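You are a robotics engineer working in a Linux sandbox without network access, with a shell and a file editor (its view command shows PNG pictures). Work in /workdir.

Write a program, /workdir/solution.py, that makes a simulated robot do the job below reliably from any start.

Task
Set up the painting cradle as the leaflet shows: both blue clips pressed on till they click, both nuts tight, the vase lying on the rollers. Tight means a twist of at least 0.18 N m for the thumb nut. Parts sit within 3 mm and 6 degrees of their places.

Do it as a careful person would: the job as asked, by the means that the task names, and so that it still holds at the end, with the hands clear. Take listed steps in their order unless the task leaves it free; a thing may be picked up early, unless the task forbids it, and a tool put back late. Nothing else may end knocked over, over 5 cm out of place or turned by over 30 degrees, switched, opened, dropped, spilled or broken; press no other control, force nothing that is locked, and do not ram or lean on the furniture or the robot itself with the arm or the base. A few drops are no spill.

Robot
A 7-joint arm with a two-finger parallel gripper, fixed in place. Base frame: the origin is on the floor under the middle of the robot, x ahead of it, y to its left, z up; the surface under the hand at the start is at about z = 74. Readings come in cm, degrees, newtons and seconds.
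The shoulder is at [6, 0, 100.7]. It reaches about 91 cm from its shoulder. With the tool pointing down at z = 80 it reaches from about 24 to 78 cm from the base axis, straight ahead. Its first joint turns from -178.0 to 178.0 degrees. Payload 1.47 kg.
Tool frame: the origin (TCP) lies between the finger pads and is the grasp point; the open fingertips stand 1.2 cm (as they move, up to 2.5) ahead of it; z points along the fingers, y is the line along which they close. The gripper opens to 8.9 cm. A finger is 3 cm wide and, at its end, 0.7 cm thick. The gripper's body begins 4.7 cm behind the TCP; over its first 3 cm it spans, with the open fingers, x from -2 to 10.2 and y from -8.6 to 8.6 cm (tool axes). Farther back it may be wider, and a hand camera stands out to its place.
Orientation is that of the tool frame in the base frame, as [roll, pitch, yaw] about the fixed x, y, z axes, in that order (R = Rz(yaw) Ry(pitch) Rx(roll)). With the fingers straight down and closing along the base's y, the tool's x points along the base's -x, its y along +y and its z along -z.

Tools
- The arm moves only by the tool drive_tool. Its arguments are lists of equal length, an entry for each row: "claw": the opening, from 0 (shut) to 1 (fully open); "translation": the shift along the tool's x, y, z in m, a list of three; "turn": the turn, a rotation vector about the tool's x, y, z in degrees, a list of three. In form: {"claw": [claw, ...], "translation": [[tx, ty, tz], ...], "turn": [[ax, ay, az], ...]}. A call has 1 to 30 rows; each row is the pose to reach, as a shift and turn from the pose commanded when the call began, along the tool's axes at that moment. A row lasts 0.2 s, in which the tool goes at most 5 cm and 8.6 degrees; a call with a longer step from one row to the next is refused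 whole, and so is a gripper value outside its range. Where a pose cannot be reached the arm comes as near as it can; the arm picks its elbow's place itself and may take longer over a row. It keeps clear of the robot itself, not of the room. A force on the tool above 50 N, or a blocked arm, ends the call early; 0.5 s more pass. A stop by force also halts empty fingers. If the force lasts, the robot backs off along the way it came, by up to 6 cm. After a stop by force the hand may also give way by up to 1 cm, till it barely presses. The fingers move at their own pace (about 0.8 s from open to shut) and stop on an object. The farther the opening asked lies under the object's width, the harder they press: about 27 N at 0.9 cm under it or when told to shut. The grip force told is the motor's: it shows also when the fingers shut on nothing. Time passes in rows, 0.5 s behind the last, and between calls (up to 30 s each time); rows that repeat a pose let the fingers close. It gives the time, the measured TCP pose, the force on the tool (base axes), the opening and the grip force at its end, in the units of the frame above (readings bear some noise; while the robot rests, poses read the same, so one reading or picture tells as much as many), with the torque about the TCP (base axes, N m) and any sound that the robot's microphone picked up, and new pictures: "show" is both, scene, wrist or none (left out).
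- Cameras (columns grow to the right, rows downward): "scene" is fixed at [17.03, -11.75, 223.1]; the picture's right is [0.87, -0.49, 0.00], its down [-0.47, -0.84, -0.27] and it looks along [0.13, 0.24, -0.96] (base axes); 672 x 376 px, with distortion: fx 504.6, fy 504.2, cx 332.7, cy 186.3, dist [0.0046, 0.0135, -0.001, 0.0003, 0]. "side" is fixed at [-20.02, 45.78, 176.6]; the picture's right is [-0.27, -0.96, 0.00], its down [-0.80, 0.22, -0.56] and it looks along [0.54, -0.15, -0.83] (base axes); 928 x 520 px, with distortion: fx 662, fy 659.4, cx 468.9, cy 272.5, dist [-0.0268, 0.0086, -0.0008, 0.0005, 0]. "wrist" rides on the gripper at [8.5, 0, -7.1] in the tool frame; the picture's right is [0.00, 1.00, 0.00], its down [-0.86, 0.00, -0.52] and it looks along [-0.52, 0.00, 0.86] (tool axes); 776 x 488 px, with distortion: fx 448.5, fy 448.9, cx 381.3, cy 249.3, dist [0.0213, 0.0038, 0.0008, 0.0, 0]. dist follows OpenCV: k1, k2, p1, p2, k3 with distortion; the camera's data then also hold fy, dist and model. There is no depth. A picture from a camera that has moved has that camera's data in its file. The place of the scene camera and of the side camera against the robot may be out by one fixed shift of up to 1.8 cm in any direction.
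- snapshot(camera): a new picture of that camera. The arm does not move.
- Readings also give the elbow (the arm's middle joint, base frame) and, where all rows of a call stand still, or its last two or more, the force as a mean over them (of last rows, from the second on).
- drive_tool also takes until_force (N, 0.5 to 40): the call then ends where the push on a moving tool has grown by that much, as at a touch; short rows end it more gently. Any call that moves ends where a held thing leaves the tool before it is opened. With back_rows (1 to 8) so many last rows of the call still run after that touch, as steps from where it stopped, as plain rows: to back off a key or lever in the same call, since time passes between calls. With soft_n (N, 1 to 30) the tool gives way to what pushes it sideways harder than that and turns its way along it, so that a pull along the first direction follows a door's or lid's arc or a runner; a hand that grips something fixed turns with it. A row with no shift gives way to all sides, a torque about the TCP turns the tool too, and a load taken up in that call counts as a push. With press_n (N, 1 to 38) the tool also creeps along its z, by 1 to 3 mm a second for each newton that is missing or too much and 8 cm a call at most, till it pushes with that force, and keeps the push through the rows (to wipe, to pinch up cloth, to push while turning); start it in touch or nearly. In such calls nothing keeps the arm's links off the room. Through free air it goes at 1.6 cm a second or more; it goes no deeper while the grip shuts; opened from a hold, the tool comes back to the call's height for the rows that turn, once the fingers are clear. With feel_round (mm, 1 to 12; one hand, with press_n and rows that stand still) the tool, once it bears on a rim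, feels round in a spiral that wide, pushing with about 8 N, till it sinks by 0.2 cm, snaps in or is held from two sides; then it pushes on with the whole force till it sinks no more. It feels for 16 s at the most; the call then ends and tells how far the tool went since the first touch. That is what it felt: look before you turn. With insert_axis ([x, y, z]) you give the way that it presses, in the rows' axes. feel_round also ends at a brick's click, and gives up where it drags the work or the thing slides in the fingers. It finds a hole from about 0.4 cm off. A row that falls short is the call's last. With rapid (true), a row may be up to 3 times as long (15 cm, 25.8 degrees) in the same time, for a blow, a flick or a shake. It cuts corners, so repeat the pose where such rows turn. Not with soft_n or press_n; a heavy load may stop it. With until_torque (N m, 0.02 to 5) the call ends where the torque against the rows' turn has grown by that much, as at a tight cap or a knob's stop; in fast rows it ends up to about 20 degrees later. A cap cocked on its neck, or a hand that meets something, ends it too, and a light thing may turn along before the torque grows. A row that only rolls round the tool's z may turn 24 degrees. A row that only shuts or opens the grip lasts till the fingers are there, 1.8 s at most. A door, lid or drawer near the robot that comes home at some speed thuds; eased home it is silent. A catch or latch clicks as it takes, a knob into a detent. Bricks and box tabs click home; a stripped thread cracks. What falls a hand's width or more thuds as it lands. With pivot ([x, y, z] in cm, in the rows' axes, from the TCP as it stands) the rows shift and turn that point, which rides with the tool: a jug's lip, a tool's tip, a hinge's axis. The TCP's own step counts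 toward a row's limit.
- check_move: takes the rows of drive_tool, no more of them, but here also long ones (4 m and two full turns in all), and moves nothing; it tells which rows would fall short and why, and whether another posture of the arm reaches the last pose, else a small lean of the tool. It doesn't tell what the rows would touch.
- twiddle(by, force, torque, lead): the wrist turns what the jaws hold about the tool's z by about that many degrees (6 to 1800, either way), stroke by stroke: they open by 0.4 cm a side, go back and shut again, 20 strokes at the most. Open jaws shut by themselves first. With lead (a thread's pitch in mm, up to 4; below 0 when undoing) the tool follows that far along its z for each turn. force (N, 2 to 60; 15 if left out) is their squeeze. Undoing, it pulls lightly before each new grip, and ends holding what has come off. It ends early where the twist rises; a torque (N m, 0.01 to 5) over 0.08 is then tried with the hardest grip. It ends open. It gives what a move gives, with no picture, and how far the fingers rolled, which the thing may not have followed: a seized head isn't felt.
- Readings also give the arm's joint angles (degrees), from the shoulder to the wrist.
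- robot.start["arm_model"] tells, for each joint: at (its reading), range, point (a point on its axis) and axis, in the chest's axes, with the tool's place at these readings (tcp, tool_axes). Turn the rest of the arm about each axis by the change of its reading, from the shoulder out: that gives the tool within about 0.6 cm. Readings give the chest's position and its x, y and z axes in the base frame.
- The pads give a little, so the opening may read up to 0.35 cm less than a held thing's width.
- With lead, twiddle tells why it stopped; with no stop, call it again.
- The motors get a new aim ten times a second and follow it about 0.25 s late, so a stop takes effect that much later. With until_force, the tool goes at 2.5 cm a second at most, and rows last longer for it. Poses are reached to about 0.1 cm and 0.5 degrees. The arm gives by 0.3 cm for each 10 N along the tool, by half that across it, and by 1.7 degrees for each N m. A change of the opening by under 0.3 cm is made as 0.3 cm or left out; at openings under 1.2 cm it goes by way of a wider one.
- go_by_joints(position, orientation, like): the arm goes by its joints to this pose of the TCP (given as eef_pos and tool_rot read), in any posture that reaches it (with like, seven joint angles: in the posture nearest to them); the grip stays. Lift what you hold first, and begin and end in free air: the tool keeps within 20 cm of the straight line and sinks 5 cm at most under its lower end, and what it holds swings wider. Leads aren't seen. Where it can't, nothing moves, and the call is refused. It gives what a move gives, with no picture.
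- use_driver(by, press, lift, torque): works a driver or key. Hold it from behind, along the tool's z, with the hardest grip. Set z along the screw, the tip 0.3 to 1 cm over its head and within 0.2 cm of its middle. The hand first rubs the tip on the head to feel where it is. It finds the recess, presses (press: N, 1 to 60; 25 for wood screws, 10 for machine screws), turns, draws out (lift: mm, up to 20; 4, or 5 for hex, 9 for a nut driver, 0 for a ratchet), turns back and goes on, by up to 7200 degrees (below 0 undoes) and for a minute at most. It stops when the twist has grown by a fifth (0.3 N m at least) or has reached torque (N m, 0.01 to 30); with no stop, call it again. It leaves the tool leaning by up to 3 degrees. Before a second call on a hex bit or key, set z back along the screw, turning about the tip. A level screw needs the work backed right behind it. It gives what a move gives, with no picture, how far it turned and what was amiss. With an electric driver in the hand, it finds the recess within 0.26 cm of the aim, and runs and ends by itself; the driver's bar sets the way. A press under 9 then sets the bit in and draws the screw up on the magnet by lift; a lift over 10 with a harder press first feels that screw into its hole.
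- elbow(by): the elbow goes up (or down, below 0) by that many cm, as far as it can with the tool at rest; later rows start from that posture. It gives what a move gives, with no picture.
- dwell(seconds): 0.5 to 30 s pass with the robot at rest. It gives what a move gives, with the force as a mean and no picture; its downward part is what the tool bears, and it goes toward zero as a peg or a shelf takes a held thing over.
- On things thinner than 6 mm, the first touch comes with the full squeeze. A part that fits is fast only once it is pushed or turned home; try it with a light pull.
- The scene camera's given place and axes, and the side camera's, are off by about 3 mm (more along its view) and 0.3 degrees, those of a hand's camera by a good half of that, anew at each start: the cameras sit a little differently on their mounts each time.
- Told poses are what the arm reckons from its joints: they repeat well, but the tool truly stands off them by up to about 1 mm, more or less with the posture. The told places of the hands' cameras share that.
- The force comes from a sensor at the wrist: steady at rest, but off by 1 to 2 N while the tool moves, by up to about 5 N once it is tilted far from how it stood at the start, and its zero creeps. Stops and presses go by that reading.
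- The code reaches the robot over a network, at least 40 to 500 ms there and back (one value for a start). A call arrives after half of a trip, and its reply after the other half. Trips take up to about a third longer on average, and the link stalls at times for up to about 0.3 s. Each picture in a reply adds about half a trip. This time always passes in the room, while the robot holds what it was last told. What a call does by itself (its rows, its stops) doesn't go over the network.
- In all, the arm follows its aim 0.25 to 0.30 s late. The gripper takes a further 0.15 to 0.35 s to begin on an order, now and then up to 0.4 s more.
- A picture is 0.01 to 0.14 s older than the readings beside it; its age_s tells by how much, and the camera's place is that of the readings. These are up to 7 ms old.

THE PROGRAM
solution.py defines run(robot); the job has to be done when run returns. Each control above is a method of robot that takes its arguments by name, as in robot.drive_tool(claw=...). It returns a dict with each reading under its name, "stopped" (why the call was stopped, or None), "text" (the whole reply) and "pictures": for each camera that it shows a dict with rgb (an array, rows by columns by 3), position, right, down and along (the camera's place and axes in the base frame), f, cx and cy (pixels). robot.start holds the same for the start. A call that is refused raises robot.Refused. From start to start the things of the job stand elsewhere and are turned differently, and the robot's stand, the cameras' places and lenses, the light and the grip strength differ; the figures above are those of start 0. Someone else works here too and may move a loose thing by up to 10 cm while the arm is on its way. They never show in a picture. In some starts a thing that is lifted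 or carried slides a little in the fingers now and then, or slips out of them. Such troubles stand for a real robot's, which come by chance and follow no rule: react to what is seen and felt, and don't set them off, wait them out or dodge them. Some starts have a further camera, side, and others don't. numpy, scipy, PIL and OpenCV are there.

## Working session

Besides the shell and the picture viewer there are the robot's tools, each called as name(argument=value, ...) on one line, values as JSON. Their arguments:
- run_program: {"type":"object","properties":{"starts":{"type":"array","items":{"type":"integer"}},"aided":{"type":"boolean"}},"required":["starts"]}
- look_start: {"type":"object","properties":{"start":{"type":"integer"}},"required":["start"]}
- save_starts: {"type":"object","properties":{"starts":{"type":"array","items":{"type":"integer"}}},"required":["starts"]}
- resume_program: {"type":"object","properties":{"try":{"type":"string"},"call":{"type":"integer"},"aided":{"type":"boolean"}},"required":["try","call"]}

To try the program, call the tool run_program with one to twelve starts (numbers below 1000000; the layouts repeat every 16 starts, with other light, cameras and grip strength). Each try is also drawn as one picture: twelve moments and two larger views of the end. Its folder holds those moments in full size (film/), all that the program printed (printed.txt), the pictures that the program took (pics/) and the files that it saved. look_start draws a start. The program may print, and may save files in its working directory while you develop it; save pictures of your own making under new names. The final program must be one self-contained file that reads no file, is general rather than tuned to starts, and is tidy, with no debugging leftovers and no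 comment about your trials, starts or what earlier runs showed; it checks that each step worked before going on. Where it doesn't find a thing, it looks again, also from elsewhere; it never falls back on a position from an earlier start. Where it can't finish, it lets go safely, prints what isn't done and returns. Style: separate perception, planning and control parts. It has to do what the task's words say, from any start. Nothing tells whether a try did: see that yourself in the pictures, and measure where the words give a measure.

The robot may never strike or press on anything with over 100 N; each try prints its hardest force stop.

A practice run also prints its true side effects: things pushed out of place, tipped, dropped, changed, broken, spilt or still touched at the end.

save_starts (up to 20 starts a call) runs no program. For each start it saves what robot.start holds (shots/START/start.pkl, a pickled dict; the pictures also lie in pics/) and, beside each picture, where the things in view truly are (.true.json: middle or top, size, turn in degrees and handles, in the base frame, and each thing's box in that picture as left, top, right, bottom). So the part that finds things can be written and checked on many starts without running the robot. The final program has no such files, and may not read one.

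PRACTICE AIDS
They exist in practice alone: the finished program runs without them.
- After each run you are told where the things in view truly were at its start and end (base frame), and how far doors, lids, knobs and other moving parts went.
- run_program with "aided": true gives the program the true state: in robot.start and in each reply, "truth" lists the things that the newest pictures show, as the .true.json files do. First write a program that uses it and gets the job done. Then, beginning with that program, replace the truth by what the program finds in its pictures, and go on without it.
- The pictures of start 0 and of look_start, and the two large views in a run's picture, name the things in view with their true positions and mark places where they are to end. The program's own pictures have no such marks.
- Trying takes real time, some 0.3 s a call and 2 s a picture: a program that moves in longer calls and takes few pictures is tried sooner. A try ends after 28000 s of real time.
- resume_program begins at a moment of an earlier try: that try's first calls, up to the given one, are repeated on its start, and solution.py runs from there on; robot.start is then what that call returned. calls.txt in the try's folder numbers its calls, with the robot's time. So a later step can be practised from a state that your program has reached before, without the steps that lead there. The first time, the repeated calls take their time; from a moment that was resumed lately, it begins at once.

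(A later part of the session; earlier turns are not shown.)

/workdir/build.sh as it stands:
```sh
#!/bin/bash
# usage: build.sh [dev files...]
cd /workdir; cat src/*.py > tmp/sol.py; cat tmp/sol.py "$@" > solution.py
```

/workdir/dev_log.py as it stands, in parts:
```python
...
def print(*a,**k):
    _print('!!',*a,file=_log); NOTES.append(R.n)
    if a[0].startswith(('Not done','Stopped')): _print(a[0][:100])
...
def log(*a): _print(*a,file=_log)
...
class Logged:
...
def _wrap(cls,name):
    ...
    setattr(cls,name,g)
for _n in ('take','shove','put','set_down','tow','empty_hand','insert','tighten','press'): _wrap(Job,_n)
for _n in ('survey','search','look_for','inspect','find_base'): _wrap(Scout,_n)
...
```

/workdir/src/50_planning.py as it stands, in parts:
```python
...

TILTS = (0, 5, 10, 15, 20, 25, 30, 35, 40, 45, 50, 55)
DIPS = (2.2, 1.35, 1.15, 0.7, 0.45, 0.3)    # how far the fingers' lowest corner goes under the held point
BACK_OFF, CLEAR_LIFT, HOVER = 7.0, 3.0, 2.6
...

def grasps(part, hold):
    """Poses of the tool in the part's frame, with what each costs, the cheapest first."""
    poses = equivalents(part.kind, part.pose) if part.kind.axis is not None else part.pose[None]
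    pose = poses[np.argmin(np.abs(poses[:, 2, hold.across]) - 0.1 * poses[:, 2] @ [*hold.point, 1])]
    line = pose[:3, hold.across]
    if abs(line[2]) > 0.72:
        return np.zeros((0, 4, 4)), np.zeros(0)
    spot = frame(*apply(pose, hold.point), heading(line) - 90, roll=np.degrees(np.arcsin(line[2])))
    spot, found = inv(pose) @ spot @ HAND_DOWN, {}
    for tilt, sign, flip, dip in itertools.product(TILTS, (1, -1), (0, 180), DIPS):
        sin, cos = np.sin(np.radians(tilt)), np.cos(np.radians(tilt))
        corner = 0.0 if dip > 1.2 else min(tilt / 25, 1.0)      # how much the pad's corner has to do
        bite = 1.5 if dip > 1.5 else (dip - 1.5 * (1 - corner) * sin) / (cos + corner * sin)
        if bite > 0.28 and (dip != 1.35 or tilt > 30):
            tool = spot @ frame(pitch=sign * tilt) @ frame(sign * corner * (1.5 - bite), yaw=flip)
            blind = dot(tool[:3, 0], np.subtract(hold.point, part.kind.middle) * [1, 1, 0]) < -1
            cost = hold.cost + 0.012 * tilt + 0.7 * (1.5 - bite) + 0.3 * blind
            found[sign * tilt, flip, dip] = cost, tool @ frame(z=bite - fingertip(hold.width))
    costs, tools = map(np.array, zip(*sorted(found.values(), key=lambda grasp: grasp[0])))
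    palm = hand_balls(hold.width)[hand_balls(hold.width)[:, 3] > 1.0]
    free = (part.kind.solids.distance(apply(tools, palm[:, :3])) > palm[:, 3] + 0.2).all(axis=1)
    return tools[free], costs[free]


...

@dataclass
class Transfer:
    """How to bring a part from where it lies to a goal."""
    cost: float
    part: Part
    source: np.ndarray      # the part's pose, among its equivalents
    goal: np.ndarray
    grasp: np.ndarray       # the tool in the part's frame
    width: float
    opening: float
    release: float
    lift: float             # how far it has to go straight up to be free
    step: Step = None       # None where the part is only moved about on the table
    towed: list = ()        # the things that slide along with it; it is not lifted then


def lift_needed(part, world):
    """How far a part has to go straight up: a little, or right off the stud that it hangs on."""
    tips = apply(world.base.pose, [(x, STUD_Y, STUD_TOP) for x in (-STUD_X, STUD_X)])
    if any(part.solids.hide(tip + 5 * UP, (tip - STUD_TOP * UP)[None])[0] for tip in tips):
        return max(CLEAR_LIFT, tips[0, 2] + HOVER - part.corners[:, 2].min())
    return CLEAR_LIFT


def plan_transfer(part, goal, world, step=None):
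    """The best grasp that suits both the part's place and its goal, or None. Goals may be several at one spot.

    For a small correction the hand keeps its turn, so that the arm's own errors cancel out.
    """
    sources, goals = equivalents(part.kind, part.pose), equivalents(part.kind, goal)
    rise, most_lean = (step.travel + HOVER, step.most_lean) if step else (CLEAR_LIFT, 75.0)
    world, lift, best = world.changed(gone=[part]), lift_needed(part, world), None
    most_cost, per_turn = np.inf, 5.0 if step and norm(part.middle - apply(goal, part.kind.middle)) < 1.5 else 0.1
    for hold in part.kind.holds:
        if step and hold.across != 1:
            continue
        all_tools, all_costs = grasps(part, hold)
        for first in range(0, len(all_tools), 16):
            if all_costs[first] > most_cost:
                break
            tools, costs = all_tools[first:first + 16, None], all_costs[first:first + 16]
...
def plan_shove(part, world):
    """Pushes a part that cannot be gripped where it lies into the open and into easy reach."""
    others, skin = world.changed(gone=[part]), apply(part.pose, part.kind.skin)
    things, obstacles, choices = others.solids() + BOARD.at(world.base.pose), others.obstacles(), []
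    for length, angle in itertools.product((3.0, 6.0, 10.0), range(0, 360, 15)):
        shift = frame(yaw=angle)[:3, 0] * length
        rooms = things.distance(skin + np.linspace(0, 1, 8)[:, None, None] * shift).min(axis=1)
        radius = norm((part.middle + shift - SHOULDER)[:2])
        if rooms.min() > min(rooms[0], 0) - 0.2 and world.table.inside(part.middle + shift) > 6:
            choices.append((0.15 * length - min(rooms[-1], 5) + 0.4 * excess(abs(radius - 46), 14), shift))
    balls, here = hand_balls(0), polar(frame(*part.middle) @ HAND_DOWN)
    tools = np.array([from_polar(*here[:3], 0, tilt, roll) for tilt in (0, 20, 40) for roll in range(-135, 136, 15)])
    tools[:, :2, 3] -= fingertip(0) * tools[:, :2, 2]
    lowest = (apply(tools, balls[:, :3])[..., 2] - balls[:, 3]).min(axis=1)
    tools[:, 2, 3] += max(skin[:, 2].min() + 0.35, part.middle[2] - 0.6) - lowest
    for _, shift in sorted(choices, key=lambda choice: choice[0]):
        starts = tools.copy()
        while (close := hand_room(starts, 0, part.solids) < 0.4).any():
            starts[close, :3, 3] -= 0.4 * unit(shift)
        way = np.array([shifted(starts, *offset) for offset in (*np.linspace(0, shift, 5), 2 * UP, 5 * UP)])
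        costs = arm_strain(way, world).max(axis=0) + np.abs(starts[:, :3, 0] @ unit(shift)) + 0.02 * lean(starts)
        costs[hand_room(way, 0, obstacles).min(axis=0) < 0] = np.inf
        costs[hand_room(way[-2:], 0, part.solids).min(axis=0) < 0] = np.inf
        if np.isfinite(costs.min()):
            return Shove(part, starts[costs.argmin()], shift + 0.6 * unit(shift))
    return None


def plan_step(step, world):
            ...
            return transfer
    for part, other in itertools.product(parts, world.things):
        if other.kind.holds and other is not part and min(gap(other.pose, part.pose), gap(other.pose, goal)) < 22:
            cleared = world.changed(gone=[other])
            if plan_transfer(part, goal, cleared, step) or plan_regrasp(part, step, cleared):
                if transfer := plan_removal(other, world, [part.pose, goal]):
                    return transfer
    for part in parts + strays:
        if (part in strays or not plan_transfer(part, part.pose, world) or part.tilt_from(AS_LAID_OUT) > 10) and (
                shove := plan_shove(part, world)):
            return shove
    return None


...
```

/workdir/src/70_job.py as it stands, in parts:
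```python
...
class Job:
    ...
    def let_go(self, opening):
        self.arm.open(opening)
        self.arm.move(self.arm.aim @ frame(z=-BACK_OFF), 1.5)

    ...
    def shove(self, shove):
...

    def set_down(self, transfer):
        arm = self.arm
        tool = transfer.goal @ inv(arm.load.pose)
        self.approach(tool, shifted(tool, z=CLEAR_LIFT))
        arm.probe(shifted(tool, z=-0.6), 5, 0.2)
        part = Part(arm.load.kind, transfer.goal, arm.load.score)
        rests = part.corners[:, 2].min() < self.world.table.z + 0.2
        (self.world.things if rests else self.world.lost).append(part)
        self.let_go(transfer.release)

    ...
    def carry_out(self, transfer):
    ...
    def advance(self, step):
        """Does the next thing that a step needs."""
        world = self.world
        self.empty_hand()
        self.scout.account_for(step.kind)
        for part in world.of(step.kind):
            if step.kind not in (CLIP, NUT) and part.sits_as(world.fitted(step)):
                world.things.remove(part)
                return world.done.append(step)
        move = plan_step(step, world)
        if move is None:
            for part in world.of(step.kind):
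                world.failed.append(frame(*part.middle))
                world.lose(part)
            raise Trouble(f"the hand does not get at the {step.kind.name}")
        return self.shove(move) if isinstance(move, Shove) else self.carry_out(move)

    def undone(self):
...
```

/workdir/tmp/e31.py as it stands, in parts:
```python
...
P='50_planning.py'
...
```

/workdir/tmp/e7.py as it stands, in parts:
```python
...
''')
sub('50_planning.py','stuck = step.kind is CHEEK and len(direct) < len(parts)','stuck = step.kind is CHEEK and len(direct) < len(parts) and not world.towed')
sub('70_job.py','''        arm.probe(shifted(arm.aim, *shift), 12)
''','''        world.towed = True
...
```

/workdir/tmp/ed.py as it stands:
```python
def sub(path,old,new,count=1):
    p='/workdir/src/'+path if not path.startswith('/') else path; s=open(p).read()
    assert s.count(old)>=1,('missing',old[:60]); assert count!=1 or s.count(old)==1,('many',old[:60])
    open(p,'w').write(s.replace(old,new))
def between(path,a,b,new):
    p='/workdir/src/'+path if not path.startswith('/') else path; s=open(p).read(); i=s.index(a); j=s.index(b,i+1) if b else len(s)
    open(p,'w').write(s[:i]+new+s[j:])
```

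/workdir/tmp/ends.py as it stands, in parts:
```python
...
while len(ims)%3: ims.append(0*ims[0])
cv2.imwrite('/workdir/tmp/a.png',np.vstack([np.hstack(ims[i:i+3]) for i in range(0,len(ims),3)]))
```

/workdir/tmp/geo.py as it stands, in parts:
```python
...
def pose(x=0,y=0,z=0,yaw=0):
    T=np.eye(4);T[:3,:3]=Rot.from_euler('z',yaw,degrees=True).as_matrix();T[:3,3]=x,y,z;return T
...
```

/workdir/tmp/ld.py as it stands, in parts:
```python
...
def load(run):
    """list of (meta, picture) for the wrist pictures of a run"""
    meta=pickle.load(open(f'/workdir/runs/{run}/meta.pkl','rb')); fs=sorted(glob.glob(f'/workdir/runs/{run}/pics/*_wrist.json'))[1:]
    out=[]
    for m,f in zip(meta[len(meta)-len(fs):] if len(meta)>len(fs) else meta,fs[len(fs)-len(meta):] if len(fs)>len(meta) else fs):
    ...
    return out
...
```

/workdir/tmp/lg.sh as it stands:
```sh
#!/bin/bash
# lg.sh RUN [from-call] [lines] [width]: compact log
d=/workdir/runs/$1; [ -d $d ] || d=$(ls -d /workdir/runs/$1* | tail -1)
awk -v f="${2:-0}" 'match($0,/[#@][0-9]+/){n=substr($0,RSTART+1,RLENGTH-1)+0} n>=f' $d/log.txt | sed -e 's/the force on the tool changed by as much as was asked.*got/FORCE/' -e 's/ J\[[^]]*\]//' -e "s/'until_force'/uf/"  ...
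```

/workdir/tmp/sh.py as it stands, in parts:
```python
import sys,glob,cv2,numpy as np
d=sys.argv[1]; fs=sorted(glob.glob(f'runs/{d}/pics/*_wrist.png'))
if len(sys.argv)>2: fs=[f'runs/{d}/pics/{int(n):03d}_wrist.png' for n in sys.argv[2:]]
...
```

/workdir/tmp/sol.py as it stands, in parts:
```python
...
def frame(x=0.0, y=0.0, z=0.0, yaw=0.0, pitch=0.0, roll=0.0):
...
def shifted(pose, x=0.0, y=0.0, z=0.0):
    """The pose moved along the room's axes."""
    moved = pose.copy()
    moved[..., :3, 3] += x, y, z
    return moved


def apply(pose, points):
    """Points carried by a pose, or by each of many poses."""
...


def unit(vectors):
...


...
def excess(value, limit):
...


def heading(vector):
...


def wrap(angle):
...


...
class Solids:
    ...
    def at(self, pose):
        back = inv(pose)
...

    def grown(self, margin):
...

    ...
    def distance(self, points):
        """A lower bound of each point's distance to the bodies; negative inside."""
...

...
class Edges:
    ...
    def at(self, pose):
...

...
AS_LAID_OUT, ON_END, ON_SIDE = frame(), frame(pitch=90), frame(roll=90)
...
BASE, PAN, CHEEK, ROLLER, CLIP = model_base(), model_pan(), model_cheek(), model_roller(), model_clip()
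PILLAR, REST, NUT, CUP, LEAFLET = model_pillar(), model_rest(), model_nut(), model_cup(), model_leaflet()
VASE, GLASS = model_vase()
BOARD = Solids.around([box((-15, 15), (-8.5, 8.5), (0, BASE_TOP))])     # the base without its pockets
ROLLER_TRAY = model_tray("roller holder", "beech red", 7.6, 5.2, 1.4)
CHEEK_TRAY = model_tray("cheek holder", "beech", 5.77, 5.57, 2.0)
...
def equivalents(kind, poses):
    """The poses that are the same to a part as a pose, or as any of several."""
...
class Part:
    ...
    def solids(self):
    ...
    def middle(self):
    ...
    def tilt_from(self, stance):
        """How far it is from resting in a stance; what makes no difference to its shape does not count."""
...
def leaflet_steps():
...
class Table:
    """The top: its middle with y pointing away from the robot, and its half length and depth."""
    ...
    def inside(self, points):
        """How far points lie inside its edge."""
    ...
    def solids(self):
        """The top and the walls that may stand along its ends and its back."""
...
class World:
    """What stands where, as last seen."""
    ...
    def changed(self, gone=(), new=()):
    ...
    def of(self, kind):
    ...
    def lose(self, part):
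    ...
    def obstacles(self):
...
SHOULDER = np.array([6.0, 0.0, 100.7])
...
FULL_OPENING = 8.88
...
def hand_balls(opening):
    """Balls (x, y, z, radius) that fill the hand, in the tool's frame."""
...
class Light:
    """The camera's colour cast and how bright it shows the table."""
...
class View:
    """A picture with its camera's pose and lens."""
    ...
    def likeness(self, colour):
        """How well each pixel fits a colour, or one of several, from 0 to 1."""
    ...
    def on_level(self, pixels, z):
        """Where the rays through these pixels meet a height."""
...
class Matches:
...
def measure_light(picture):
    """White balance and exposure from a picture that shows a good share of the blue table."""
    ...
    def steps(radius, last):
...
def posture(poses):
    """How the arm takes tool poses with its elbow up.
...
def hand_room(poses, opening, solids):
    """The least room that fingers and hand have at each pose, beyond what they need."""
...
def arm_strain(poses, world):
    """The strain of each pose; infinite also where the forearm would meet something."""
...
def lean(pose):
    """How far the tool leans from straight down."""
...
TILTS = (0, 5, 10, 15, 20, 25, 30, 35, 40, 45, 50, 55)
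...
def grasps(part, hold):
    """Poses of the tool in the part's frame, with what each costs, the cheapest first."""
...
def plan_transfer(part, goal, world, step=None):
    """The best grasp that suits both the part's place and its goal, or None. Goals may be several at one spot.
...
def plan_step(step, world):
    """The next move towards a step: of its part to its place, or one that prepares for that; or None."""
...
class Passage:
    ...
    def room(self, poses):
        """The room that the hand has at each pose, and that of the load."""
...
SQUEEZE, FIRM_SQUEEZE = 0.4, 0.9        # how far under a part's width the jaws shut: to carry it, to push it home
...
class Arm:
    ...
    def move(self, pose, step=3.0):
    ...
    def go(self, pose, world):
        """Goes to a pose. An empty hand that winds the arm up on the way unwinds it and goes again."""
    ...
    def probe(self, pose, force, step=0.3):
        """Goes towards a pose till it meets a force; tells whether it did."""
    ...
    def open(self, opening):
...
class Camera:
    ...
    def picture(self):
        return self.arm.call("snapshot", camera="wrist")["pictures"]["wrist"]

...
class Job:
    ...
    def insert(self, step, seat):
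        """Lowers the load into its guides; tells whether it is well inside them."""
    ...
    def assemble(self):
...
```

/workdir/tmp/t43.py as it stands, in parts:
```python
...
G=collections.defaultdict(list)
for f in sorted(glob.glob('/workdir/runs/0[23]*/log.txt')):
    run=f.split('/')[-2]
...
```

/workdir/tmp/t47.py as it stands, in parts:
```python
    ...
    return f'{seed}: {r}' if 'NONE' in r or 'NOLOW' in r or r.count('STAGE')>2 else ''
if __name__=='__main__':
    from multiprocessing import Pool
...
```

```bash
cd /workdir/tmp; cat > t50.py <<'E'
import sys,glob,json,cv2,numpy as np
sys.path.insert(0,'/workdir/tmp')
from sol import *
d='/workdir/runs/038_start312/pics/'
fs=sorted(glob.glob(d+'*_wrist.png'))
snaps=[int(l.split()[0]) for l in open(d+'../calls.txt') if 'snapshot' in l]
fs=fs[1:]
light=None; ims=[]
for f,n in zip(fs,snaps):
    p=json.load(open(f[:-3]+'json')); p['rgb']=cv2.imread(f)[...,::-1].copy()
    if light is None: light=measure_light(p)
    if 150<n<300:
        v=View(p,light); m=cv2.morphologyEx((v.likeness('blue')>.6).astype(np.uint8),cv2.MORPH_OPEN,np.ones((5,5)))
        c,lab,st,ce=cv2.connectedComponentsWithStats(m)
        print(n,f[-13:-10],[v.on_level([ce[i]],75.4)[0,:2].round(1).tolist() for i in range(1,c) if st[i,4]>400],end='; ')
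        if n in(153,163,173,192,210,228): im=p['rgb'][...,::-1].copy(); cv2.putText(im,str(n),(5,30),0,1,(255,255,255),2); ims.append(cv2.resize(im,None,fx=.6,fy=.6))
cv2.imwrite('a.png',np.vstack([np.hstack(ims[:3]),np.hstack(ims[3:6])]))
E
export OMP_NUM_THREADS=1 OPENBLAS_NUM_THREADS=1; python t50.py | cut -c1-1500
```

```text
153 185 [[31.5, 38.0]]; 163 196 [[24.3, 77.2]]; 171 205 [[31.8, 79.8]]; 173 207 [[31.8, 80.2]]; 175 209 [[31.6, 80.3]]; 177 212 [[31.4, 80.3]]; 180 215 [[31.4, 79.9]]; 190 227 [[33.7, 79.1]]; 192 229 [[33.3, 79.6]]; 194 231 [[33.5, 79.5]]; 196 233 [[33.3, 79.5]]; 198 235 [[33.3, 79.5]]; 207 245 [[35.4, 79.2]]; 210 249 []; 212 251 [[35.2, 79.6]]; 214 253 [[35.0, 79.6]]; 216 255 [[35.0, 79.6]]; 225 265 [[37.1, 79.1]]; 228 269 []; 230 271 [[36.9, 79.6]]; 232 273 [[36.8, 79.5]]; 234 275 [[36.7, 79.5]]; 237 279 [[37.1, 79.1]]; 239 281 [[36.9, 79.4]]; 241 283 [[37.0, 79.5]]; 243 285 [[36.7, 79.5]]; 245 287 [[36.7, 79.5]]; 248 291 [[37.2, 79.1]]; 250 293 [[37.0, 79.4]]; 252 295 [[36.9, 79.5]]; 254 297 [[36.7, 79.5]]; 256 299 [[36.7, 79.5]]; 259 303 [[37.1, 79.1]]; 261 305 [[37.0, 79.4]]; 263 307 [[36.9, 79.4]]; 265 309 [[36.8, 79.5]]; 267 311 [[36.7, 79.5]]; 270 315 [[37.1, 79.1]]; 272 317 [[37.0, 79.4]]; 274 319 [[37.0, 79.5]]; 276 321 [[36.7, 79.5]]; 278 323 [[36.7, 79.5]]; 281 327 [[37.1, 79.1]]; 283 329 []; 285 331 [[36.9, 79.5]]; 287 333 [[36.7, 79.5]]; 289 335 [[36.7, 79.5]]; 291 337 [[36.9, 78.6]]; 293 339 [[36.9, 79.5]]; 295 341 [[36.9, 79.6]]; 297 344 [[38.0, 41.4]]; 299 346 [[35.3, 44.3]]; 
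```

View /workdir/tmp/a.png

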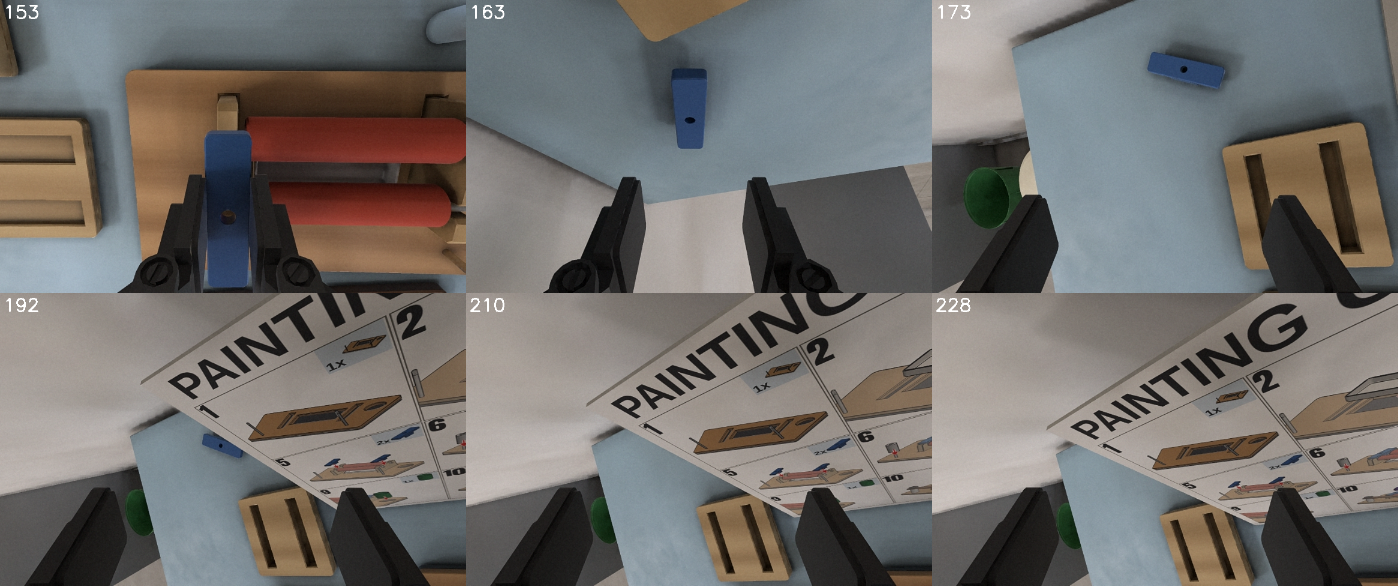

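```bash
cd /workdir/tmp; cat > wl.py <<'E'
import sys,pickle,importlib,time,numpy as np
sys.path.insert(0,'/workdir/tmp')
from sol import *
np.set_printoptions(precision=1,suppress=True,linewidth=200)
KINDS={k.name:k for k in (BASE,PAN,CHEEK,ROLLER,CLIP,PILLAR,REST,NUT,CUP,VASE,LEAFLET,ROLLER_TRAY,CHEEK_TRAY)}
STEPS=leaflet_steps()
def load(run,n):
    m=[x for x in pickle.load(open(f'/workdir/runs/{run}/meta.pkl','rb')) if x['world'] and x['n']<=n][-1]
    tp,half,bp,things,done=m['world']
    return World(Table(tp,half),Part(BASE,bp),[Part(KINDS[k],p,s) for k,p,s in things],[STEPS[i] for i in done])
def say(r):
    if r is None: return '-'
    if isinstance(r,Shove): return f'shove{r.shift[:2]}'
    return f"{'put' if r.step else 'move'} {r.part.kind.name.split()[-1]} w{r.width:.1f} lean{lean(r.source@r.grasp):.0f} c{r.cost:.1f}"
E
cat > t51.py <<'E'
from wl import *
w=load('039_start312',162); w.things=[t for t in w.things if t.kind is not CLIP]
print(w.table.pose[:3,3],w.table.half)
for xy in((31.5,80.2),(33.4,79.5),(37,79.6)):
    c=Part(CLIP,frame(*xy,w.table.z,13)); w2=w.changed(new=[c]); print(xy,say(plan_step(STEPS[6],w2)), 'inside',w.table.inside(c.middle))
c=Part(CLIP,frame(31.5,80.2,w.table.z,13))
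for h in CLIP.holds:
    tools,costs=grasps(c,h); P=(equivalents(CLIP,c.pose)@tools[:,None]).reshape(-1,4,4)
    s,wr,el,b=posture(P); r=norm(wr-SHOULDER,axis=1); room=hand_room(P,h.width+.8,w.obstacles()); ok=room>0
    i=np.argsort(np.where(ok,r,999))[:2]; print(h.point,h.width,'reach',r[i],'lean',lean(P[i]),'strain',s[i],'room',room[i],'min reach any',r.min().round(1))
E
export OMP_NUM_THREADS=1 OPENBLAS_NUM_THREADS=1; python t51.py
```

```text
[43.8 39.8 74.1] [60.1 29.3]
(31.5, 80.2) shove[ 3.1 -1.8] inside 9.404515604645816
(33.4, 79.5) shove[ 3.1 -1.8] inside 8.55598746722196
(37, 79.6) - inside 5.9396923768317365
(0, 0, 1.45) 2.0 reach [68.9 68.9] lean [55. 55.] strain [inf inf] room [1.1 1.1] min reach any 68.9
(-2.2, 0, 1.45) 2.0 reach [68.3 68.3] lean [55. 55.] strain [inf inf] room [1.1 0.8] min reach any 68.3
(2.2, 0, 1.45) 2.0 reach [68.3 68.3] lean [55. 55.] strain [inf inf] room [1.1 0.8] min reach any 68.3
(0, 0, 1.45) 7.6 reach [65. 65.] lean [40. 40.] strain [inf inf] room [0.5 0.5] min reach any 62.7
(0, 0, 1.2) 7.6 reach [65. 65.] lean [40. 40.] strain [inf inf] room [0.4 0.4] min reach any 62.7
```

```bash
cd /workdir/tmp; grep -h "NEWPLACE" ../runs/03[2-9]*/log.txt | wc -l; cat > t52.py <<'E'
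from wl import *
import glob,os
def layouts():
    L={}
    for d in sorted(glob.glob('/workdir/runs/0[23]*')):
        if os.path.exists(d+'/meta.pkl'):
            s=int(d.split('start')[-1])
            try: ms=[x for x in pickle.load(open(d+'/meta.pkl','rb')) if x['world'] and not x['world'][4]]
            except Exception: continue
            ms=[m for m in ms if len(m['world'][3])==17]
            if ms: L[s%16]=(os.path.basename(d),ms[0]['n'])
    return L
def cases(lay,L):
    w0=load(*L[lay]); rng=np.random.default_rng(lay)
    for part in [t for t in w0.things if t.kind.holds and t.kind is not CHEEK]:
        i=max(i for i,s in enumerate(STEPS) if s.kind is part.kind)
        w=replace(w0,done=STEPS[:i],things=[t for t in w0.things if not t.kind.holds or t.kind in[s.kind for s in STEPS[i+1:]]])
        for a in np.arange(0,360,60)+rng.uniform(0,60):
            p=Part(part.kind,frame(*part.middle[:2]+rng.uniform(6,10)*frame(yaw=a)[:2,0],w.table.z+1.4*(part.kind is ROLLER),heading(part.pose[:3,0])+rng.uniform(-10,10)))
            sk=apply(p.pose,p.kind.skin)
            if w.table.inside(sk).min()<1 or (w.solids()+BOARD.at(w.base.pose)).distance(sk).min()<0.5: continue
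            yield p,STEPS[i],w.changed(new=[p])
if __name__=='__main__':
    L=layouts(); pickle.dump(L,open('L.pkl','wb')); bad=[]; n=Counter()
    for lay in sorted(L)[int(sys.argv[1])::2]:
        for p,step,w in cases(lay,L):
            r=plan_step(step,w); k='none' if r is None else 'shove' if isinstance(r,Shove) else 'put' if r.step else 'move'; n[k]+=1
            if k in('none','shove'):
                bad.append((lay,p.kind.name,p.pose,STEPS.index(step)))
                print(lay,p.kind.name.split()[-1],p.middle[:2],f'r{norm((p.middle-SHOULDER)[:2]):.0f} cross{wrap(2*(heading(p.pose[:3,0])-heading(p.middle-SHOULDER)))/2:.0f} in{w.table.inside(p.middle):.0f}',say(r),flush=True)
    print(sorted(L),n); pickle.dump(bad,open(f'bad{sys.argv[1]}.pkl','wb'))
E
export OMP_NUM_THREADS=1 OPENBLAS_NUM_THREADS=1; (timeout 560 python t52.py 0 > mc0.txt 2>&1 & timeout 560 python t52.py 1 > mc1.txt 2>&1; wait); cat mc0.txt mc1.txt | cut -c1-160 | paste -sd'|'
```

```text
38
2 clip [58.4 75.8] r92 cross-14 in6 -|2 clip [64.  69.2] r90 cross-13 in12 -|2 clip [56.1 69.5] r86 cross-58 in12 shove[ 3.1 -1.8]|4 pillar [ 68.4 -31.6] r70 cross-60 in15 -|6 clip [12.3 84.1] r84 cross48 in12 shove[-3.5 -0.9]|8 clip [32.6 78.7] r83 cross34 in10 shove[ 2.5 -2.5]|8 clip [26.9 84.5] r87 cross41 in10 shove[-3.1  1.8]|14 pan [92.4 20.9] r89 cross-34 in8 -|14 pan [81.8 26.3] r80 cross-22 in12 shove[1.8 3.1]|[0, 1, 2, 3, 4, 5, 6, 7, 8, 9, 10, 11, 12, 13, 14, 15] Counter({'put': 314, 'move': 16, 'shove': 5, 'none': 4})|1 clip [22.8 85.2] r87 cross32 in8 shove[1.8 3.1]|3 pan [73.5  7.6] r68 cross49 in6 shove[-5.7 -3.3]|3 pan [79.5 13.8] r75 cross49 in7 shove[-10.2  -2.7]|5 vase [86.6 26.7] r85 cross-67 in9 shove[0.9 3.5]|9 nut [89.4 18.8] r85 cross-57 in18 -|9 nut [83.6 24.6] r81 cross-66 in18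 -|11 vase [93.4 14.6] r89 cross-47 in7 -|15 pillar [89.5 38.9] r92 cross-71 in3 -|15 pillar [82.8 45.5] r89 cross-82 in3 -|[0, 1, 2, 3, 4, 5, 6, 7, 8, 9, 10, 11, 12, 13, 14, 15] Counter({'put': 307, 'move': 22, 'none': 5, 'shove': 4})
```

```bash
cd /workdir/tmp; cat > t53.py <<'E'
from t52 import *
import sol
L=pickle.load(open('L.pkl','rb')); bad=pickle.load(open('bad0.pkl','rb'))+pickle.load(open('bad1.pkl','rb'))
def bads():
    for lay,name,pose,i in bad:
        w0=load(*L[lay]); p=Part(KINDS[name],pose)
        yield lay,p,STEPS[i],replace(w0,done=STEPS[:i],things=[t for t in w0.things if not t.kind.holds or t.kind in[s.kind for s in STEPS[i+1:]]]+[p])
    w=load('039_start312',162); p=Part(CLIP,frame(31.5,80.2,w.table.z,13)); yield 312,p,STEPS[6],w.changed(w.of(CLIP),[p])
if __name__=='__main__':
  sol.TILTS=TILTS+(60,65,70)
  for lay,p,step,w in bads():
    o=w.changed(gone=[p]); res=[]
    for h in p.kind.holds:
        tools,costs=grasps(p,h); P=(equivalents(p.kind,p.pose)@tools[:,None]).reshape(-1,4,4)
        s,wr,el,b=posture(P); r=norm(wr-SHOULDER,axis=1); room=hand_room(P,h.width+.8,o.obstacles())>0; bare=hand_room(P,h.width+.8,o.table.solids)>0
        arm=np.isfinite(arm_strain(P,o)); res+=[(r.min(),r[bare].min(initial=99),r[room].min(initial=99),(room&np.isfinite(s)).sum(),(room&arm).sum())]
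    res=np.array(res); print(lay,p.kind.name.split()[-1],f'r{norm((p.middle-SHOULDER)[:2]):.0f}','reach any/bare/room',res[:,:3].min(0),'ok',res[:,3:].sum(0),'leaf',w.of(LEAFLET)[0].solids.distance(p.middle[None]).round(0),say(plan_transfer(p,p.pose,w)))
E
export OMP_NUM_THREADS=1 OPENBLAS_NUM_THREADS=1; python t53.py
```

```text
2 clip r92 reach any/bare/room [66. 66. 66.] ok [0. 0.] leaf [34.] -
2 clip r90 reach any/bare/room [64.2 64.2 64.2] ok [0. 0.] leaf [27.] -
2 clip r86 reach any/bare/room [64.  64.  64.4] ok [0. 0.] leaf [28.] -
4 pillar r70 reach any/bare/room [45.6 45.6 65.5] ok [0. 0.] leaf [2.] -
6 clip r84 reach any/bare/room [64.1 64.2 64.3] ok [0. 0.] leaf [28.] -
8 clip r83 reach any/bare/room [59.3 59.3 66. ] ok [0. 0.] leaf [15.] -
8 clip r87 reach any/bare/room [64.6 64.6 67.9] ok [0. 0.] leaf [23.] -
14 pan r89 reach any/bare/room [64.5 64.5 68. ] ok [0. 0.] leaf [22.] -
14 pan r80 reach any/bare/room [56.3 56.5 65.3] ok [0. 0.] leaf [11.] -
1 clip r87 reach any/bare/room [63.2 63.2 63.2] ok [2. 2.] leaf [31.] -
3 pan r68 reach any/bare/room [49.2 82.1 82.1] ok [0. 0.] leaf [28.] -
3 pan r75 reach any/bare/room [55.2 79.1 79.1] ok [0. 0.] leaf [28.] -
5 vase r85 reach any/bare/room [60.1 60.1 62.5] ok [4. 4.] leaf [9.] -
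9 nut r85 reach any/bare/room [61.7 61.7 61.7] ok [102.   0.] leaf [11.] -
9 nut r81 reach any/bare/room [57.7 57.8 73.6] ok [0. 0.] leaf [3.] -
11 vase r89 reach any/bare/room [63.7 63.7 63.7] ok [4. 4.] leaf [32.] move vase w5.0 lean60 c10.4
15 pillar r92 reach any/bare/room [67.1 67.1 67.1] ok [0. 0.] leaf [12.] -
15 pillar r89 reach any/bare/room [64.3 64.3 71.8] ok [0. 0.] leaf [3.] -
312 clip r84 reach any/bare/room [62.7 62.7 65. ] ok [0. 0.] leaf [16.] -
```

```bash
cd /workdir/tmp; cp -r ../src src_v1; python - <<'E'
from ed import *
sub('50_planning.py','''TILTS = (0, 5, 10, 15, 20, 25, 30, 35, 40, 45, 50, 55)
''','''TILTS, FAR_TILTS = range(0, 56, 5), range(30, 71, 5)
''')
sub('50_planning.py','def grasps(part, hold):','def grasps(part, hold, tilts=TILTS):')
sub('50_planning.py','itertools.product(TILTS, (1, -1), (0, 180), DIPS)','itertools.product(tilts, (1, -1), (0, 180), DIPS)')
between('50_planning.py','''@dataclass
class Shove:''','''    balls, here = hand_balls(0)''','''@dataclass
class Shove:
    """A level push with the shut fingers or, given the width to shut them on, a pull."""
    part: Part
    start: np.ndarray       # of the tool
    shift: np.ndarray
    width: float = None


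def slides(part, world):
    """Free, level shifts that bring a part more into the open or into easy reach, the best first."""
    skin, things = apply(part.pose, part.kind.skin), world.solids(without=[part]) + BOARD.at(world.base.pose)

    def unease(shift):
        radius = norm((part.middle + shift - SHOULDER)[:2])
        return 0.4 * excess(abs(radius - 46), 14) - min(things.distance(skin + shift).min(), 5)

    shifts = []
    for length, angle in itertools.product((3.0, 6.0, 10.0), range(0, 360, 15)):
        shift = frame(yaw=angle)[:3, 0] * length
        rooms = things.distance(skin + np.linspace(0, 1, 8)[:, None, None] * shift).min(axis=1)
        if rooms.min() > min(rooms[0], 0) - 0.2 and world.table.inside(part.middle + shift) > 6:
            shifts.append(shift)
    return sorted(shifts, key=lambda shift: unease(shift) + 0.15 * norm(shift))


def plan_pull(part, world):
    """Draws in a part that lies too far out for a true grasp: the jaws shut on it askew, and so turn it."""
    kind, others = part.kind, world.changed(gone=[part])
    obstacles, inward = others.obstacles(), unit((SHOULDER - part.middle) * [1, 1, 0])
    shifts = [shift for shift in slides(part, world) if shift @ inward > 2.5]
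    skews = (0,) if kind.axis == 2 and abs(part.pose[2, 2]) > 0.99 else (0, 15, -15, 30, -30, 45, -45)
    for skew, hold in itertools.product(skews, kind.holds):
        turned = Part(kind, frame(*part.middle, skew) @ shifted(part.pose, *-part.middle))
        tools, _ = grasps(turned, hold, FAR_TILTS)
        starts = (equivalents(kind, turned.pose) @ tools[:, None]).reshape(-1, 4, 4)
        starts = starts[np.isfinite(arm_strain(starts, others))]
        way_in = np.array([starts @ frame(z=-back) for back in np.linspace(0, BACK_OFF, 5)])
        starts = starts[hand_room(way_in, FULL_OPENING, obstacles + part.solids).min(axis=0) > 0]
        for shift in shifts if len(starts) else ():
            way = np.array([shifted(starts, *offset) for offset in np.linspace(0, shift, 5)])
            way = np.concatenate([way, way[[0, -1]] @ frame(z=-BACK_OFF)])
            rooms = np.min([hand_room(way, opening, obstacles) for opening in (hold.width, FULL_OPENING)], axis=(0, 1))
            costs = np.where(rooms > 0, arm_strain(way, others).max(axis=0), np.inf)
            if np.isfinite(costs.min()):
                return Shove(part, starts[costs.argmin()], shift, hold.width)
    return None


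def plan_shove(part, world):
    """Pushes a part that cannot be gripped where it lies."""
    obstacles, skin = world.changed(gone=[part]).obstacles(), apply(part.pose, part.kind.skin)
''')
sub('50_planning.py','''    for _, shift in sorted(choices, key=lambda choice: choice[0]):
        starts = tools.copy()''','''    for shift in slides(part, world):
        starts = tools.copy()''')
sub('50_planning.py','''        if (part in strays or not plan_transfer(part, part.pose, world) or part.tilt_from(AS_LAID_OUT) > 10) and (
                shove := plan_shove(part, world)):
            return shove
''','''        if norm((part.middle - SHOULDER)[:2]) > 70 and (pull := plan_pull(part, world)):
            return pull
        stuck = part in strays or not plan_transfer(part, part.pose, world) or part.tilt_from(AS_LAID_OUT) > 10
        if stuck and (shove := plan_shove(part, world)):
            return shove
''')
sub('70_job.py','''    def set_down(self, transfer):''','''    def pull(self, pull):
        arm, world = self.arm, self.world
        arm.opening = FULL_OPENING
        arm.go(pull.start @ frame(z=-BACK_OFF), world)
        world.lose(pull.part)
        if not arm.probe(pull.start, 6):
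            arm.open(pull.width - SQUEEZE)
            arm.probe(shifted(pull.start, *pull.shift), 10)
            world.lost[-1] = Part(pull.part.kind, shifted(pull.part.pose, *(arm.pose - pull.start)[:2, 3]))
        self.let_go(FULL_OPENING)

    def set_down(self, transfer):''')
sub('70_job.py','''        return self.shove(move) if isinstance(move, Shove) else self.carry_out(move)
''','''        if isinstance(move, Shove):
            return self.pull(move) if move.width else self.shove(move)
        return self.carry_out(move)
''')
E
cd ..; ./build.sh; cd tmp; sed -i "s/return f'shove{r.shift\[:2\]}'/return f'{\"pull\" if r.width else \"shove\"}{r.shift[:2]} w{r.width} lean{lean(r.start):.0f}'/" wl.py; cat > t54.py <<'E'
from t53 import *
for lay,p,step,w in bads():
    t=time.process_time(); r=plan_step(step,w); x=''
    if isinstance(r,Shove) and r.width: x=f'skew{wrap(2*(heading(r.start[:3,1])-heading(p.pose[:3,1])))/2:.0f} strain{arm_strain(r.start,w):.1f} reach{norm(posture(r.start)[1]-SHOULDER):.1f}'
    print(lay,p.kind.name.split()[-1],f'r{norm((p.middle-SHOULDER)[:2]):.0f}',say(r),x,f'{time.process_time()-t:.0f}s')
E
export OMP_NUM_THREADS=1 OPENBLAS_NUM_THREADS=1; python t54.py
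```

```text
2 clip r92 -  3s
2 clip r90 -  3s
2 clip r86 pull[-9.7 -2.6] w7.6 lean45 skew75 strain1.5 reach63.8 2s
4 pillar r70 -  5s
6 clip r84 pull[ 5.2 -3. ] w2.0 lean45 skew-15 strain1.9 reach63.6 1s
8 clip r83 pull[-10.   0.] w2.0 lean35 skew-15 strain1.0 reach62.9 3s
8 clip r87 pull[-7.1 -7.1] w2.0 lean50 skew-30 strain3.6 reach63.3 2s
14 pan r89 -  3s
14 pan r80 shove[1.8 3.1] wNone lean20  3s
1 clip r87 pull[-5.  -8.7] w2.0 lean40 skew-15 strain1.2 reach63.8 1s
3 pan r68 shove[-5.7 -3.3] wNone lean20  3s
3 pan r75 pull[-9.7 -2.6] w5.4 lean50 skew-30 strain3.1 reach52.0 2s
5 vase r85 shove[0.9 3.5] wNone lean40  1s
9 nut r85 -  1s
9 nut r81 -  1s
11 vase r89 pull[-9.7 -2.6] w5.0 lean65 skew48 strain3.0 reach63.7 0s
15 pillar r92 -  2s
15 pillar r89 -  2s
312 clip r84 pull[-9.7 -2.6] w7.6 lean40 skew75 strain1.2 reach63.7 2s
```

```bash
cd /workdir/tmp; python - <<'E'
from ed import *
between('50_planning.py','def plan_pull(part, world):','def plan_shove(part, world):','''def plan_pull(part, world):
    """Draws in a part that lies too far out for a true grasp: the jaws shut on it askew, and so turn it."""
    kind, others = part.kind, world.changed(gone=[part])
    obstacles, choices = others.obstacles(), []
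    skews = (0,) if kind.axis == 2 and abs(part.pose[2, 2]) > 0.99 else range(-45, 46, 15)
    for skew, hold in itertools.product(skews, kind.holds):
        turned = Part(kind, frame(*part.middle, skew) @ shifted(part.pose, *-part.middle))
        tools, costs = grasps(turned, hold, FAR_TILTS)
        starts = equivalents(kind, turned.pose) @ tools[:, None]
        costs = costs[:, None] + 0.02 * abs(skew) + arm_strain(starts, others)
        starts, costs = starts[np.isfinite(costs)], costs[np.isfinite(costs)]
        way_in = np.array([starts @ frame(z=-back) for back in np.linspace(0, BACK_OFF, 5)])
        free = hand_room(way_in, FULL_OPENING, obstacles + part.solids.grown(0.3)).min(axis=0) > 0
        free &= hand_room(starts, hold.width, obstacles) > 0
        choices += zip(costs[free], starts[free], itertools.repeat(hold.width))
    inward = unit((SHOULDER - part.middle) * [1, 1, 0])
    shifts = [shift for shift in slides(part, world) if shift @ inward > 2.5]
    for (_, start, width), shift in itertools.product(sorted(choices, key=lambda choice: choice[0])[:40], shifts):
        way = np.array([shifted(start, *offset) for offset in np.linspace(0, shift, 5)])
        way = np.r_[way, way[[0, -1]] @ frame(z=-BACK_OFF)]
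        if (min(hand_room(way, opening, obstacles).min() for opening in (width, FULL_OPENING)) > 0
                and np.isfinite(arm_strain(way, others)).all()):
            return Shove(part, start, shift, width)
    return None


''')
sub('50_planning.py','''    tools[:, 2, 3] += max(skin[:, 2].min() + 0.35, part.middle[2] - 0.6) - lowest
''','''    foot, stands = skin[:, 2].min() + 0.35, part.tilt_from(AS_LAID_OUT) < 5
    tools[:, 2, 3] += (foot if stands else max(foot, part.middle[2] - 0.6)) - lowest
''')
E
cd ..; ./build.sh; cd tmp; export OMP_NUM_THREADS=1 OPENBLAS_NUM_THREADS=1; python t54.py; cat ../dev_x.py | head -30
```

```text
2 clip r92 -  3s
2 clip r90 -  3s
2 clip r86 pull[-4.2 -4.2] w2.0 lean45 skew45 strain1.3 reach63.5 2s
4 pillar r70 -  5s
6 clip r84 pull[-2.6 -9.7] w2.0 lean40 skew-45 strain0.7 reach62.8 1s
8 clip r83 pull[-0. -3.] w2.0 lean40 skew-30 strain0.5 reach61.6 3s
8 clip r87 pull[-7.1 -7.1] w2.0 lean40 skew-30 strain1.1 reach63.6 2s
14 pan r89 -  3s
14 pan r80 shove[1.8 3.1] wNone lean20  3s
1 clip r87 pull[-5.  -8.7] w2.0 lean45 skew-30 strain0.9 reach63.6 1s
3 pan r68 shove[-5.7 -3.3] wNone lean20  3s
3 pan r75 pull[-9.7 -2.6] w5.4 lean30 skew-45 strain0.0 reach53.0 3s
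5 vase r85 shove[1.8 3.1] wNone lean20  1s
9 nut r85 -  1s
9 nut r81 -  1s
11 vase r89 pull[-9.7 -2.6] w5.0 lean60 skew48 strain3.0 reach63.7 0s
15 pillar r92 -  2s
15 pillar r89 -  2s
312 clip r84 pull[-9.7 -2.6] w2.0 lean40 skew45 strain1.0 reach63.1 2s

def run(robot):
    arm=Arm(robot); P=lambda p,r: frame(*p,r[2],r[1],r[0])
    arm.open(5.8-SQ); print(arm.width,arm.grip_force); arm.grip=5.8
    try:
        arm.probe(shifted(arm.aim,z=3),15,0.5)
        a,b=P([40.3,-20.95,84.0],[138.0,-7.5,-56.2]),P([41.03,-27.03,84.8],[179.5,-60.2,-129.9])
        for k in range(3):
            for g in (a,b):
                arm.drive(sweep(polar(arm.aim),polar(g))[:30]); print(k,arm.pose[:3,3].round(1),arm.width,arm.grip_force)
    except Trouble as t: print(t,arm.pose[:3,3].round(1),arm.width)
    robot.dwell(seconds=2)
SQ=0.14
```

```bash
cd /workdir/tmp; cat > mkresume.py <<'E'
import sys,pickle,base64,numpy as np
run,n=sys.argv[1],int(sys.argv[2])
m=[x for x in pickle.load(open(f'/workdir/runs/{run}/meta.pkl','rb')) if x['world'] and x['n']<=n][-1]
cam=pickle.load(open(f'/workdir/runs/{run}/cam.pkl','rb'))
open('/workdir/dev_resume.py','w').write(f'''
import base64
_W,_C=pickle.loads(base64.b64decode({base64.b64encode(pickle.dumps((m['world'],cam)))!r}))
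def resumed(robot):
    global R
    R=Logged(robot); R.start=dict(R.start,pictures=R.snapshot(camera='wrist')['pictures']); job=Job(R)
    K={{k.name:k for k in (PAN,CHEEK,ROLLER,CLIP,PILLAR,REST,NUT,CUP,VASE,LEAFLET,ROLLER_TRAY,CHEEK_TRAY)}}
    job.scout.world=World(Table(*_W[:2]),Part(BASE,_W[2]),[Part(K[k],p,s) for k,p,s in _W[3]],[job.steps[i] for i in _W[4]])
    job.camera.light=Light(*_C[:2]); job.camera.error=_C[2]; QUIET[0]=False
    return job
_wrap(Job,'pull')
''')
E
python mkresume.py 039_start312 162; cat > ../dev_x.py <<'E'
def run(robot):
    job=resumed(robot); job.steps=job.steps[:7]; TRIES=6
    job.world.lose(job.world.of(CLIP)[0])
    try: job.assemble()
    except Exception: log(traceback.format_exc())
TRIES=6
E
cd ..; ./build.sh dev_log.py dev_resume.py dev_x.py
```

```text
(no output)
```

resume_program(try="038_start312", call=170, aided=true)

```text
start 312: the program ran to its end; ended at 535 s after 49 calls; force stops 0; side effects: none; picture: runs/040_start312/film.png
truly, at the start (base frame, cm): cradle base middle [38.9, 34.7, 79.0], turned -45.0 degrees; drip pan middle [57.3, 20.4, 74.9], turned -56.0 degrees; slotted cheek middle [25.4, 67.1, 78.0], turned -44.0 degrees; rubber roller middle [-1.9, 64.6, 75.4], turned -131.0 degrees; rest pillar middle [28.4, 18.8, 76.9], turned -140.0 degrees; slotted cheek middle [29.8, 62.9, 78.0], turned -44.0 degrees; rubber roller middle [11.5, 41.0, 75.4], turned 146.0 degrees; rest pillar middle [52.9, 37.1, 76.9], turned -92.0 degrees; hand rest middle [29.8, 25.0, 74.6], turned -41.0 degrees; brush cup middle [73.6, 8.8, 76.4], turned -173.0 degrees; half painted vase middle [72.9, 24.4, 80.0], turned 174.0 degrees; keeper clip middle [13.4, 71.0, 74.9], turned -53.0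 degrees; thumb nut middle [46.3, 9.4, 74.9], turned 149.0 degrees; keeper clip middle [24.0, 78.3, 74.9], turned 19.0 degrees; thumb nut middle [48.0, 15.8, 74.9], turned -174.0 degrees; roller holder middle [19.8, 53.0, 74.7], turned -45.0 degrees
truly, at the end (base frame, cm): cradle base middle [38.9, 34.7, 79.0], turned -45.0 degrees; drip pan middle [40.3, 36.2, 75.9], turned -45.0 degrees; slotted cheek middle [45.8, 30.9, 78.2], turned -45.0 degrees; rubber roller middle [38.8, 34.7, 79.6], turned -45.0 degrees; rest pillar middle [28.4, 18.8, 76.9], turned -140.0 degrees; slotted cheek middle [35.1, 41.5, 78.2], turned -45.0 degrees; rubber roller middle [42.0, 37.8, 79.6], turned 135.0 degrees; rest pillar middle [52.9, 37.1, 76.9], turned -92.0 degrees; hand rest middle [29.8, 25.0, 74.6], turned -41.0 degrees; brush cup middle [73.6, 8.8, 76.4], turned -173.0 degrees; half painted vase middle [72.9, 24.4, 80.0], turned 174.0 degrees; keeper clip middle [35.1, 41.5, 80.7], turned -45.0 degrees; thumb nut middle [46.3, 9.4, 74.9], turned 149.0 degrees; keeper clip middle [45.8, 30.9, 80.7], turned -45.0 degrees; thumb nut middle [48.0, 15.8, 74.9], turned -174.0 degrees; leaflet middle [56.5, 52.2, 87.3], turned -45.0 degrees
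```

```bash
cd /workdir; tmp/lg.sh 040_start312 11 34 165 | grep -v "^  #1[1-9] d[12][0-9]  t.*w8.8"
```

```text
  #11 elbow 0 {'by': 30} t423 p[20.94,70.52,91.59] r[158.4,-2.7,-161.3] F[-0.6,0.6,-1.1] w8.88 g0.0 out of reach,approached as far as the arm can: row 1
    @12 review 0s ['keeper clip']
    @12 find_fallen 8s FOUND keeper clip [31.61 80.29 74.87] mytilt0 s0.93  err[-0.09 -0.11 -0.03] -0.1 tilt0
> pull @12 
  #15 d24 {uf: 6} t446 p[31.54,79.77,77.09] r[180.0,-40.1,78.0] F[-0.8,0.8,-0.2] w8.88 g0.0 
  #16 d1  t448 p[31.54,79.78,77.13] r[180.0,-40.1,78.0] F[-0.6,1.2,0.0] w1.96 g17.6 
  #17 d11 {uf: 10} t451 p[32.23,76.83,77.21] r[-179.9,-40.2,77.9] F[-0.9,1.1,0.0] w1.96 g18.1 
  #18 d1  t453 p[32.24,76.83,77.22] r[-179.9,-40.1,77.9] F[-1.1,0.9,-0.2] w8.88 g0.1 
  #19 d6  t455 p[31.3,72.42,82.56] r[-179.9,-40.1,77.9] F[-0.5,1.0,-0.1] w8.88 g0.0 
> search @19 keeper clip keeper clip
> look_for @19 keeper clip [32.3 77.4 74.9] keeper clip
  #20 d22  t460 p[28.14,62.21,91.23] r[179.7,-7.6,33.4] F[0.3,0.5,0.0] w8.88 g0.2 
  #21 d22  t465 p[30.87,69.5,91.41] r[-158.5,-2.9,-50.5] F[-0.2,0.6,0.0] w8.88 g0.0 
    @22 NEWPLACE keeper clip [32.4, 77.5, 74.9] yaw-12.0 tilt0
  #23 d21  t470 p[32.9,71.01,92.26] r[-157.9,-25.8,18.5] F[-0.5,0.9,0.2] w8.88 g0.0 
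  #25 d14  t474 p[31.12,73.97,93.04] r[-180.0,-31.3,71.0] F[-0.3,0.6,0.1] w8.88 g0.2 
  #27 d14  t478 p[27.86,72.68,92.18] r[158.2,-25.7,123.8] F[-0.5,1.0,-0.3] w8.88 g0.0 
  #29 d21  t483 p[28.69,70.15,91.46] r[158.3,-2.7,-167.4] F[-0.5,0.6,-0.4] w8.88 g0.2 
    @30 review 0s ['keeper clip']
    @30 find_fallen 8s FOUND keeper clip [32.29 77.42 74.88] mytilt0 s0.93  err[-0.11 -0.08 -0.02] 0.6 tilt0
> take @30 keeper clip cost6.0 lean30/30 open4.6/3.4
  #31 d15  t497 p[30.39,72.41,90.85] r[164.2,-20.8,127.9] F[-0.8,0.8,-0.2] w4.6 g0.0 
  #32 d14  t500 p[31.52,73.9,83.91] r[179.7,-29.6,78.9] F[-0.8,0.5,-0.1] w4.6 g0.0 
    @33 sight keeper clip s1.00 n157 d[-0.    0.    0.   -0.   -0.    0.41] err[-0.12 -0.08 -0.02] 1.0 tilt0
  #34 d2  t502 p[31.73,74.42,83.16] r[-179.9,-30.3,78.7] F[-0.5,0.5,-0.2] w4.6 g0.0 
  #35 d21 {uf: 8} t507 p[32.26,77.35,77.87] r[-179.9,-30.1,79.2] F[-0.3,0.8,0.0] w4.6 g0.0 
    @36 sight keeper clip s0.94 n157 d[ 0.04  0.03  0.    0.   -0.   -0.47] err[-0.07 -0.06 -0.02] 0.5 tilt0
  #37 d1  t509 p[32.26,77.34,77.88] r[-179.8,-30.1,79.1] F[-0.4,0.6,0.1] w1.92 g17.0 
    @38 take keeper clip s0.92 n61 d[-0.05  0.04  0.    0.   -0.   -0.  ] err[-0.09 -0.04 -0.02] 0.2 tilt0
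  #39 d7 {uf: 15} t512 p[32.27,77.31,80.9] r[-179.9,-30.2,79.2] F[-0.3,0.5,-0.2] w1.92 g19.2 
> put @39 keeper clip cost6.0 lean30/30 open4.6/3.4
  #40 d19  t516 p[25.65,48.28,84.48] r[179.9,0.0,61.8] F[-0.1,0.1,-0.1] w1.92 g18.9 
```

```bash
cd /workdir; sed -i "s/for _n in ('take','shove',/for _n in ('take','shove','pull',/" dev_log.py; sed -i "/^_wrap(Job,'pull')/d" tmp/mkresume.py; ./build.sh dev_log.py; awk 'length>120' tmp/sol.py | wc -l
```

```text
0
```

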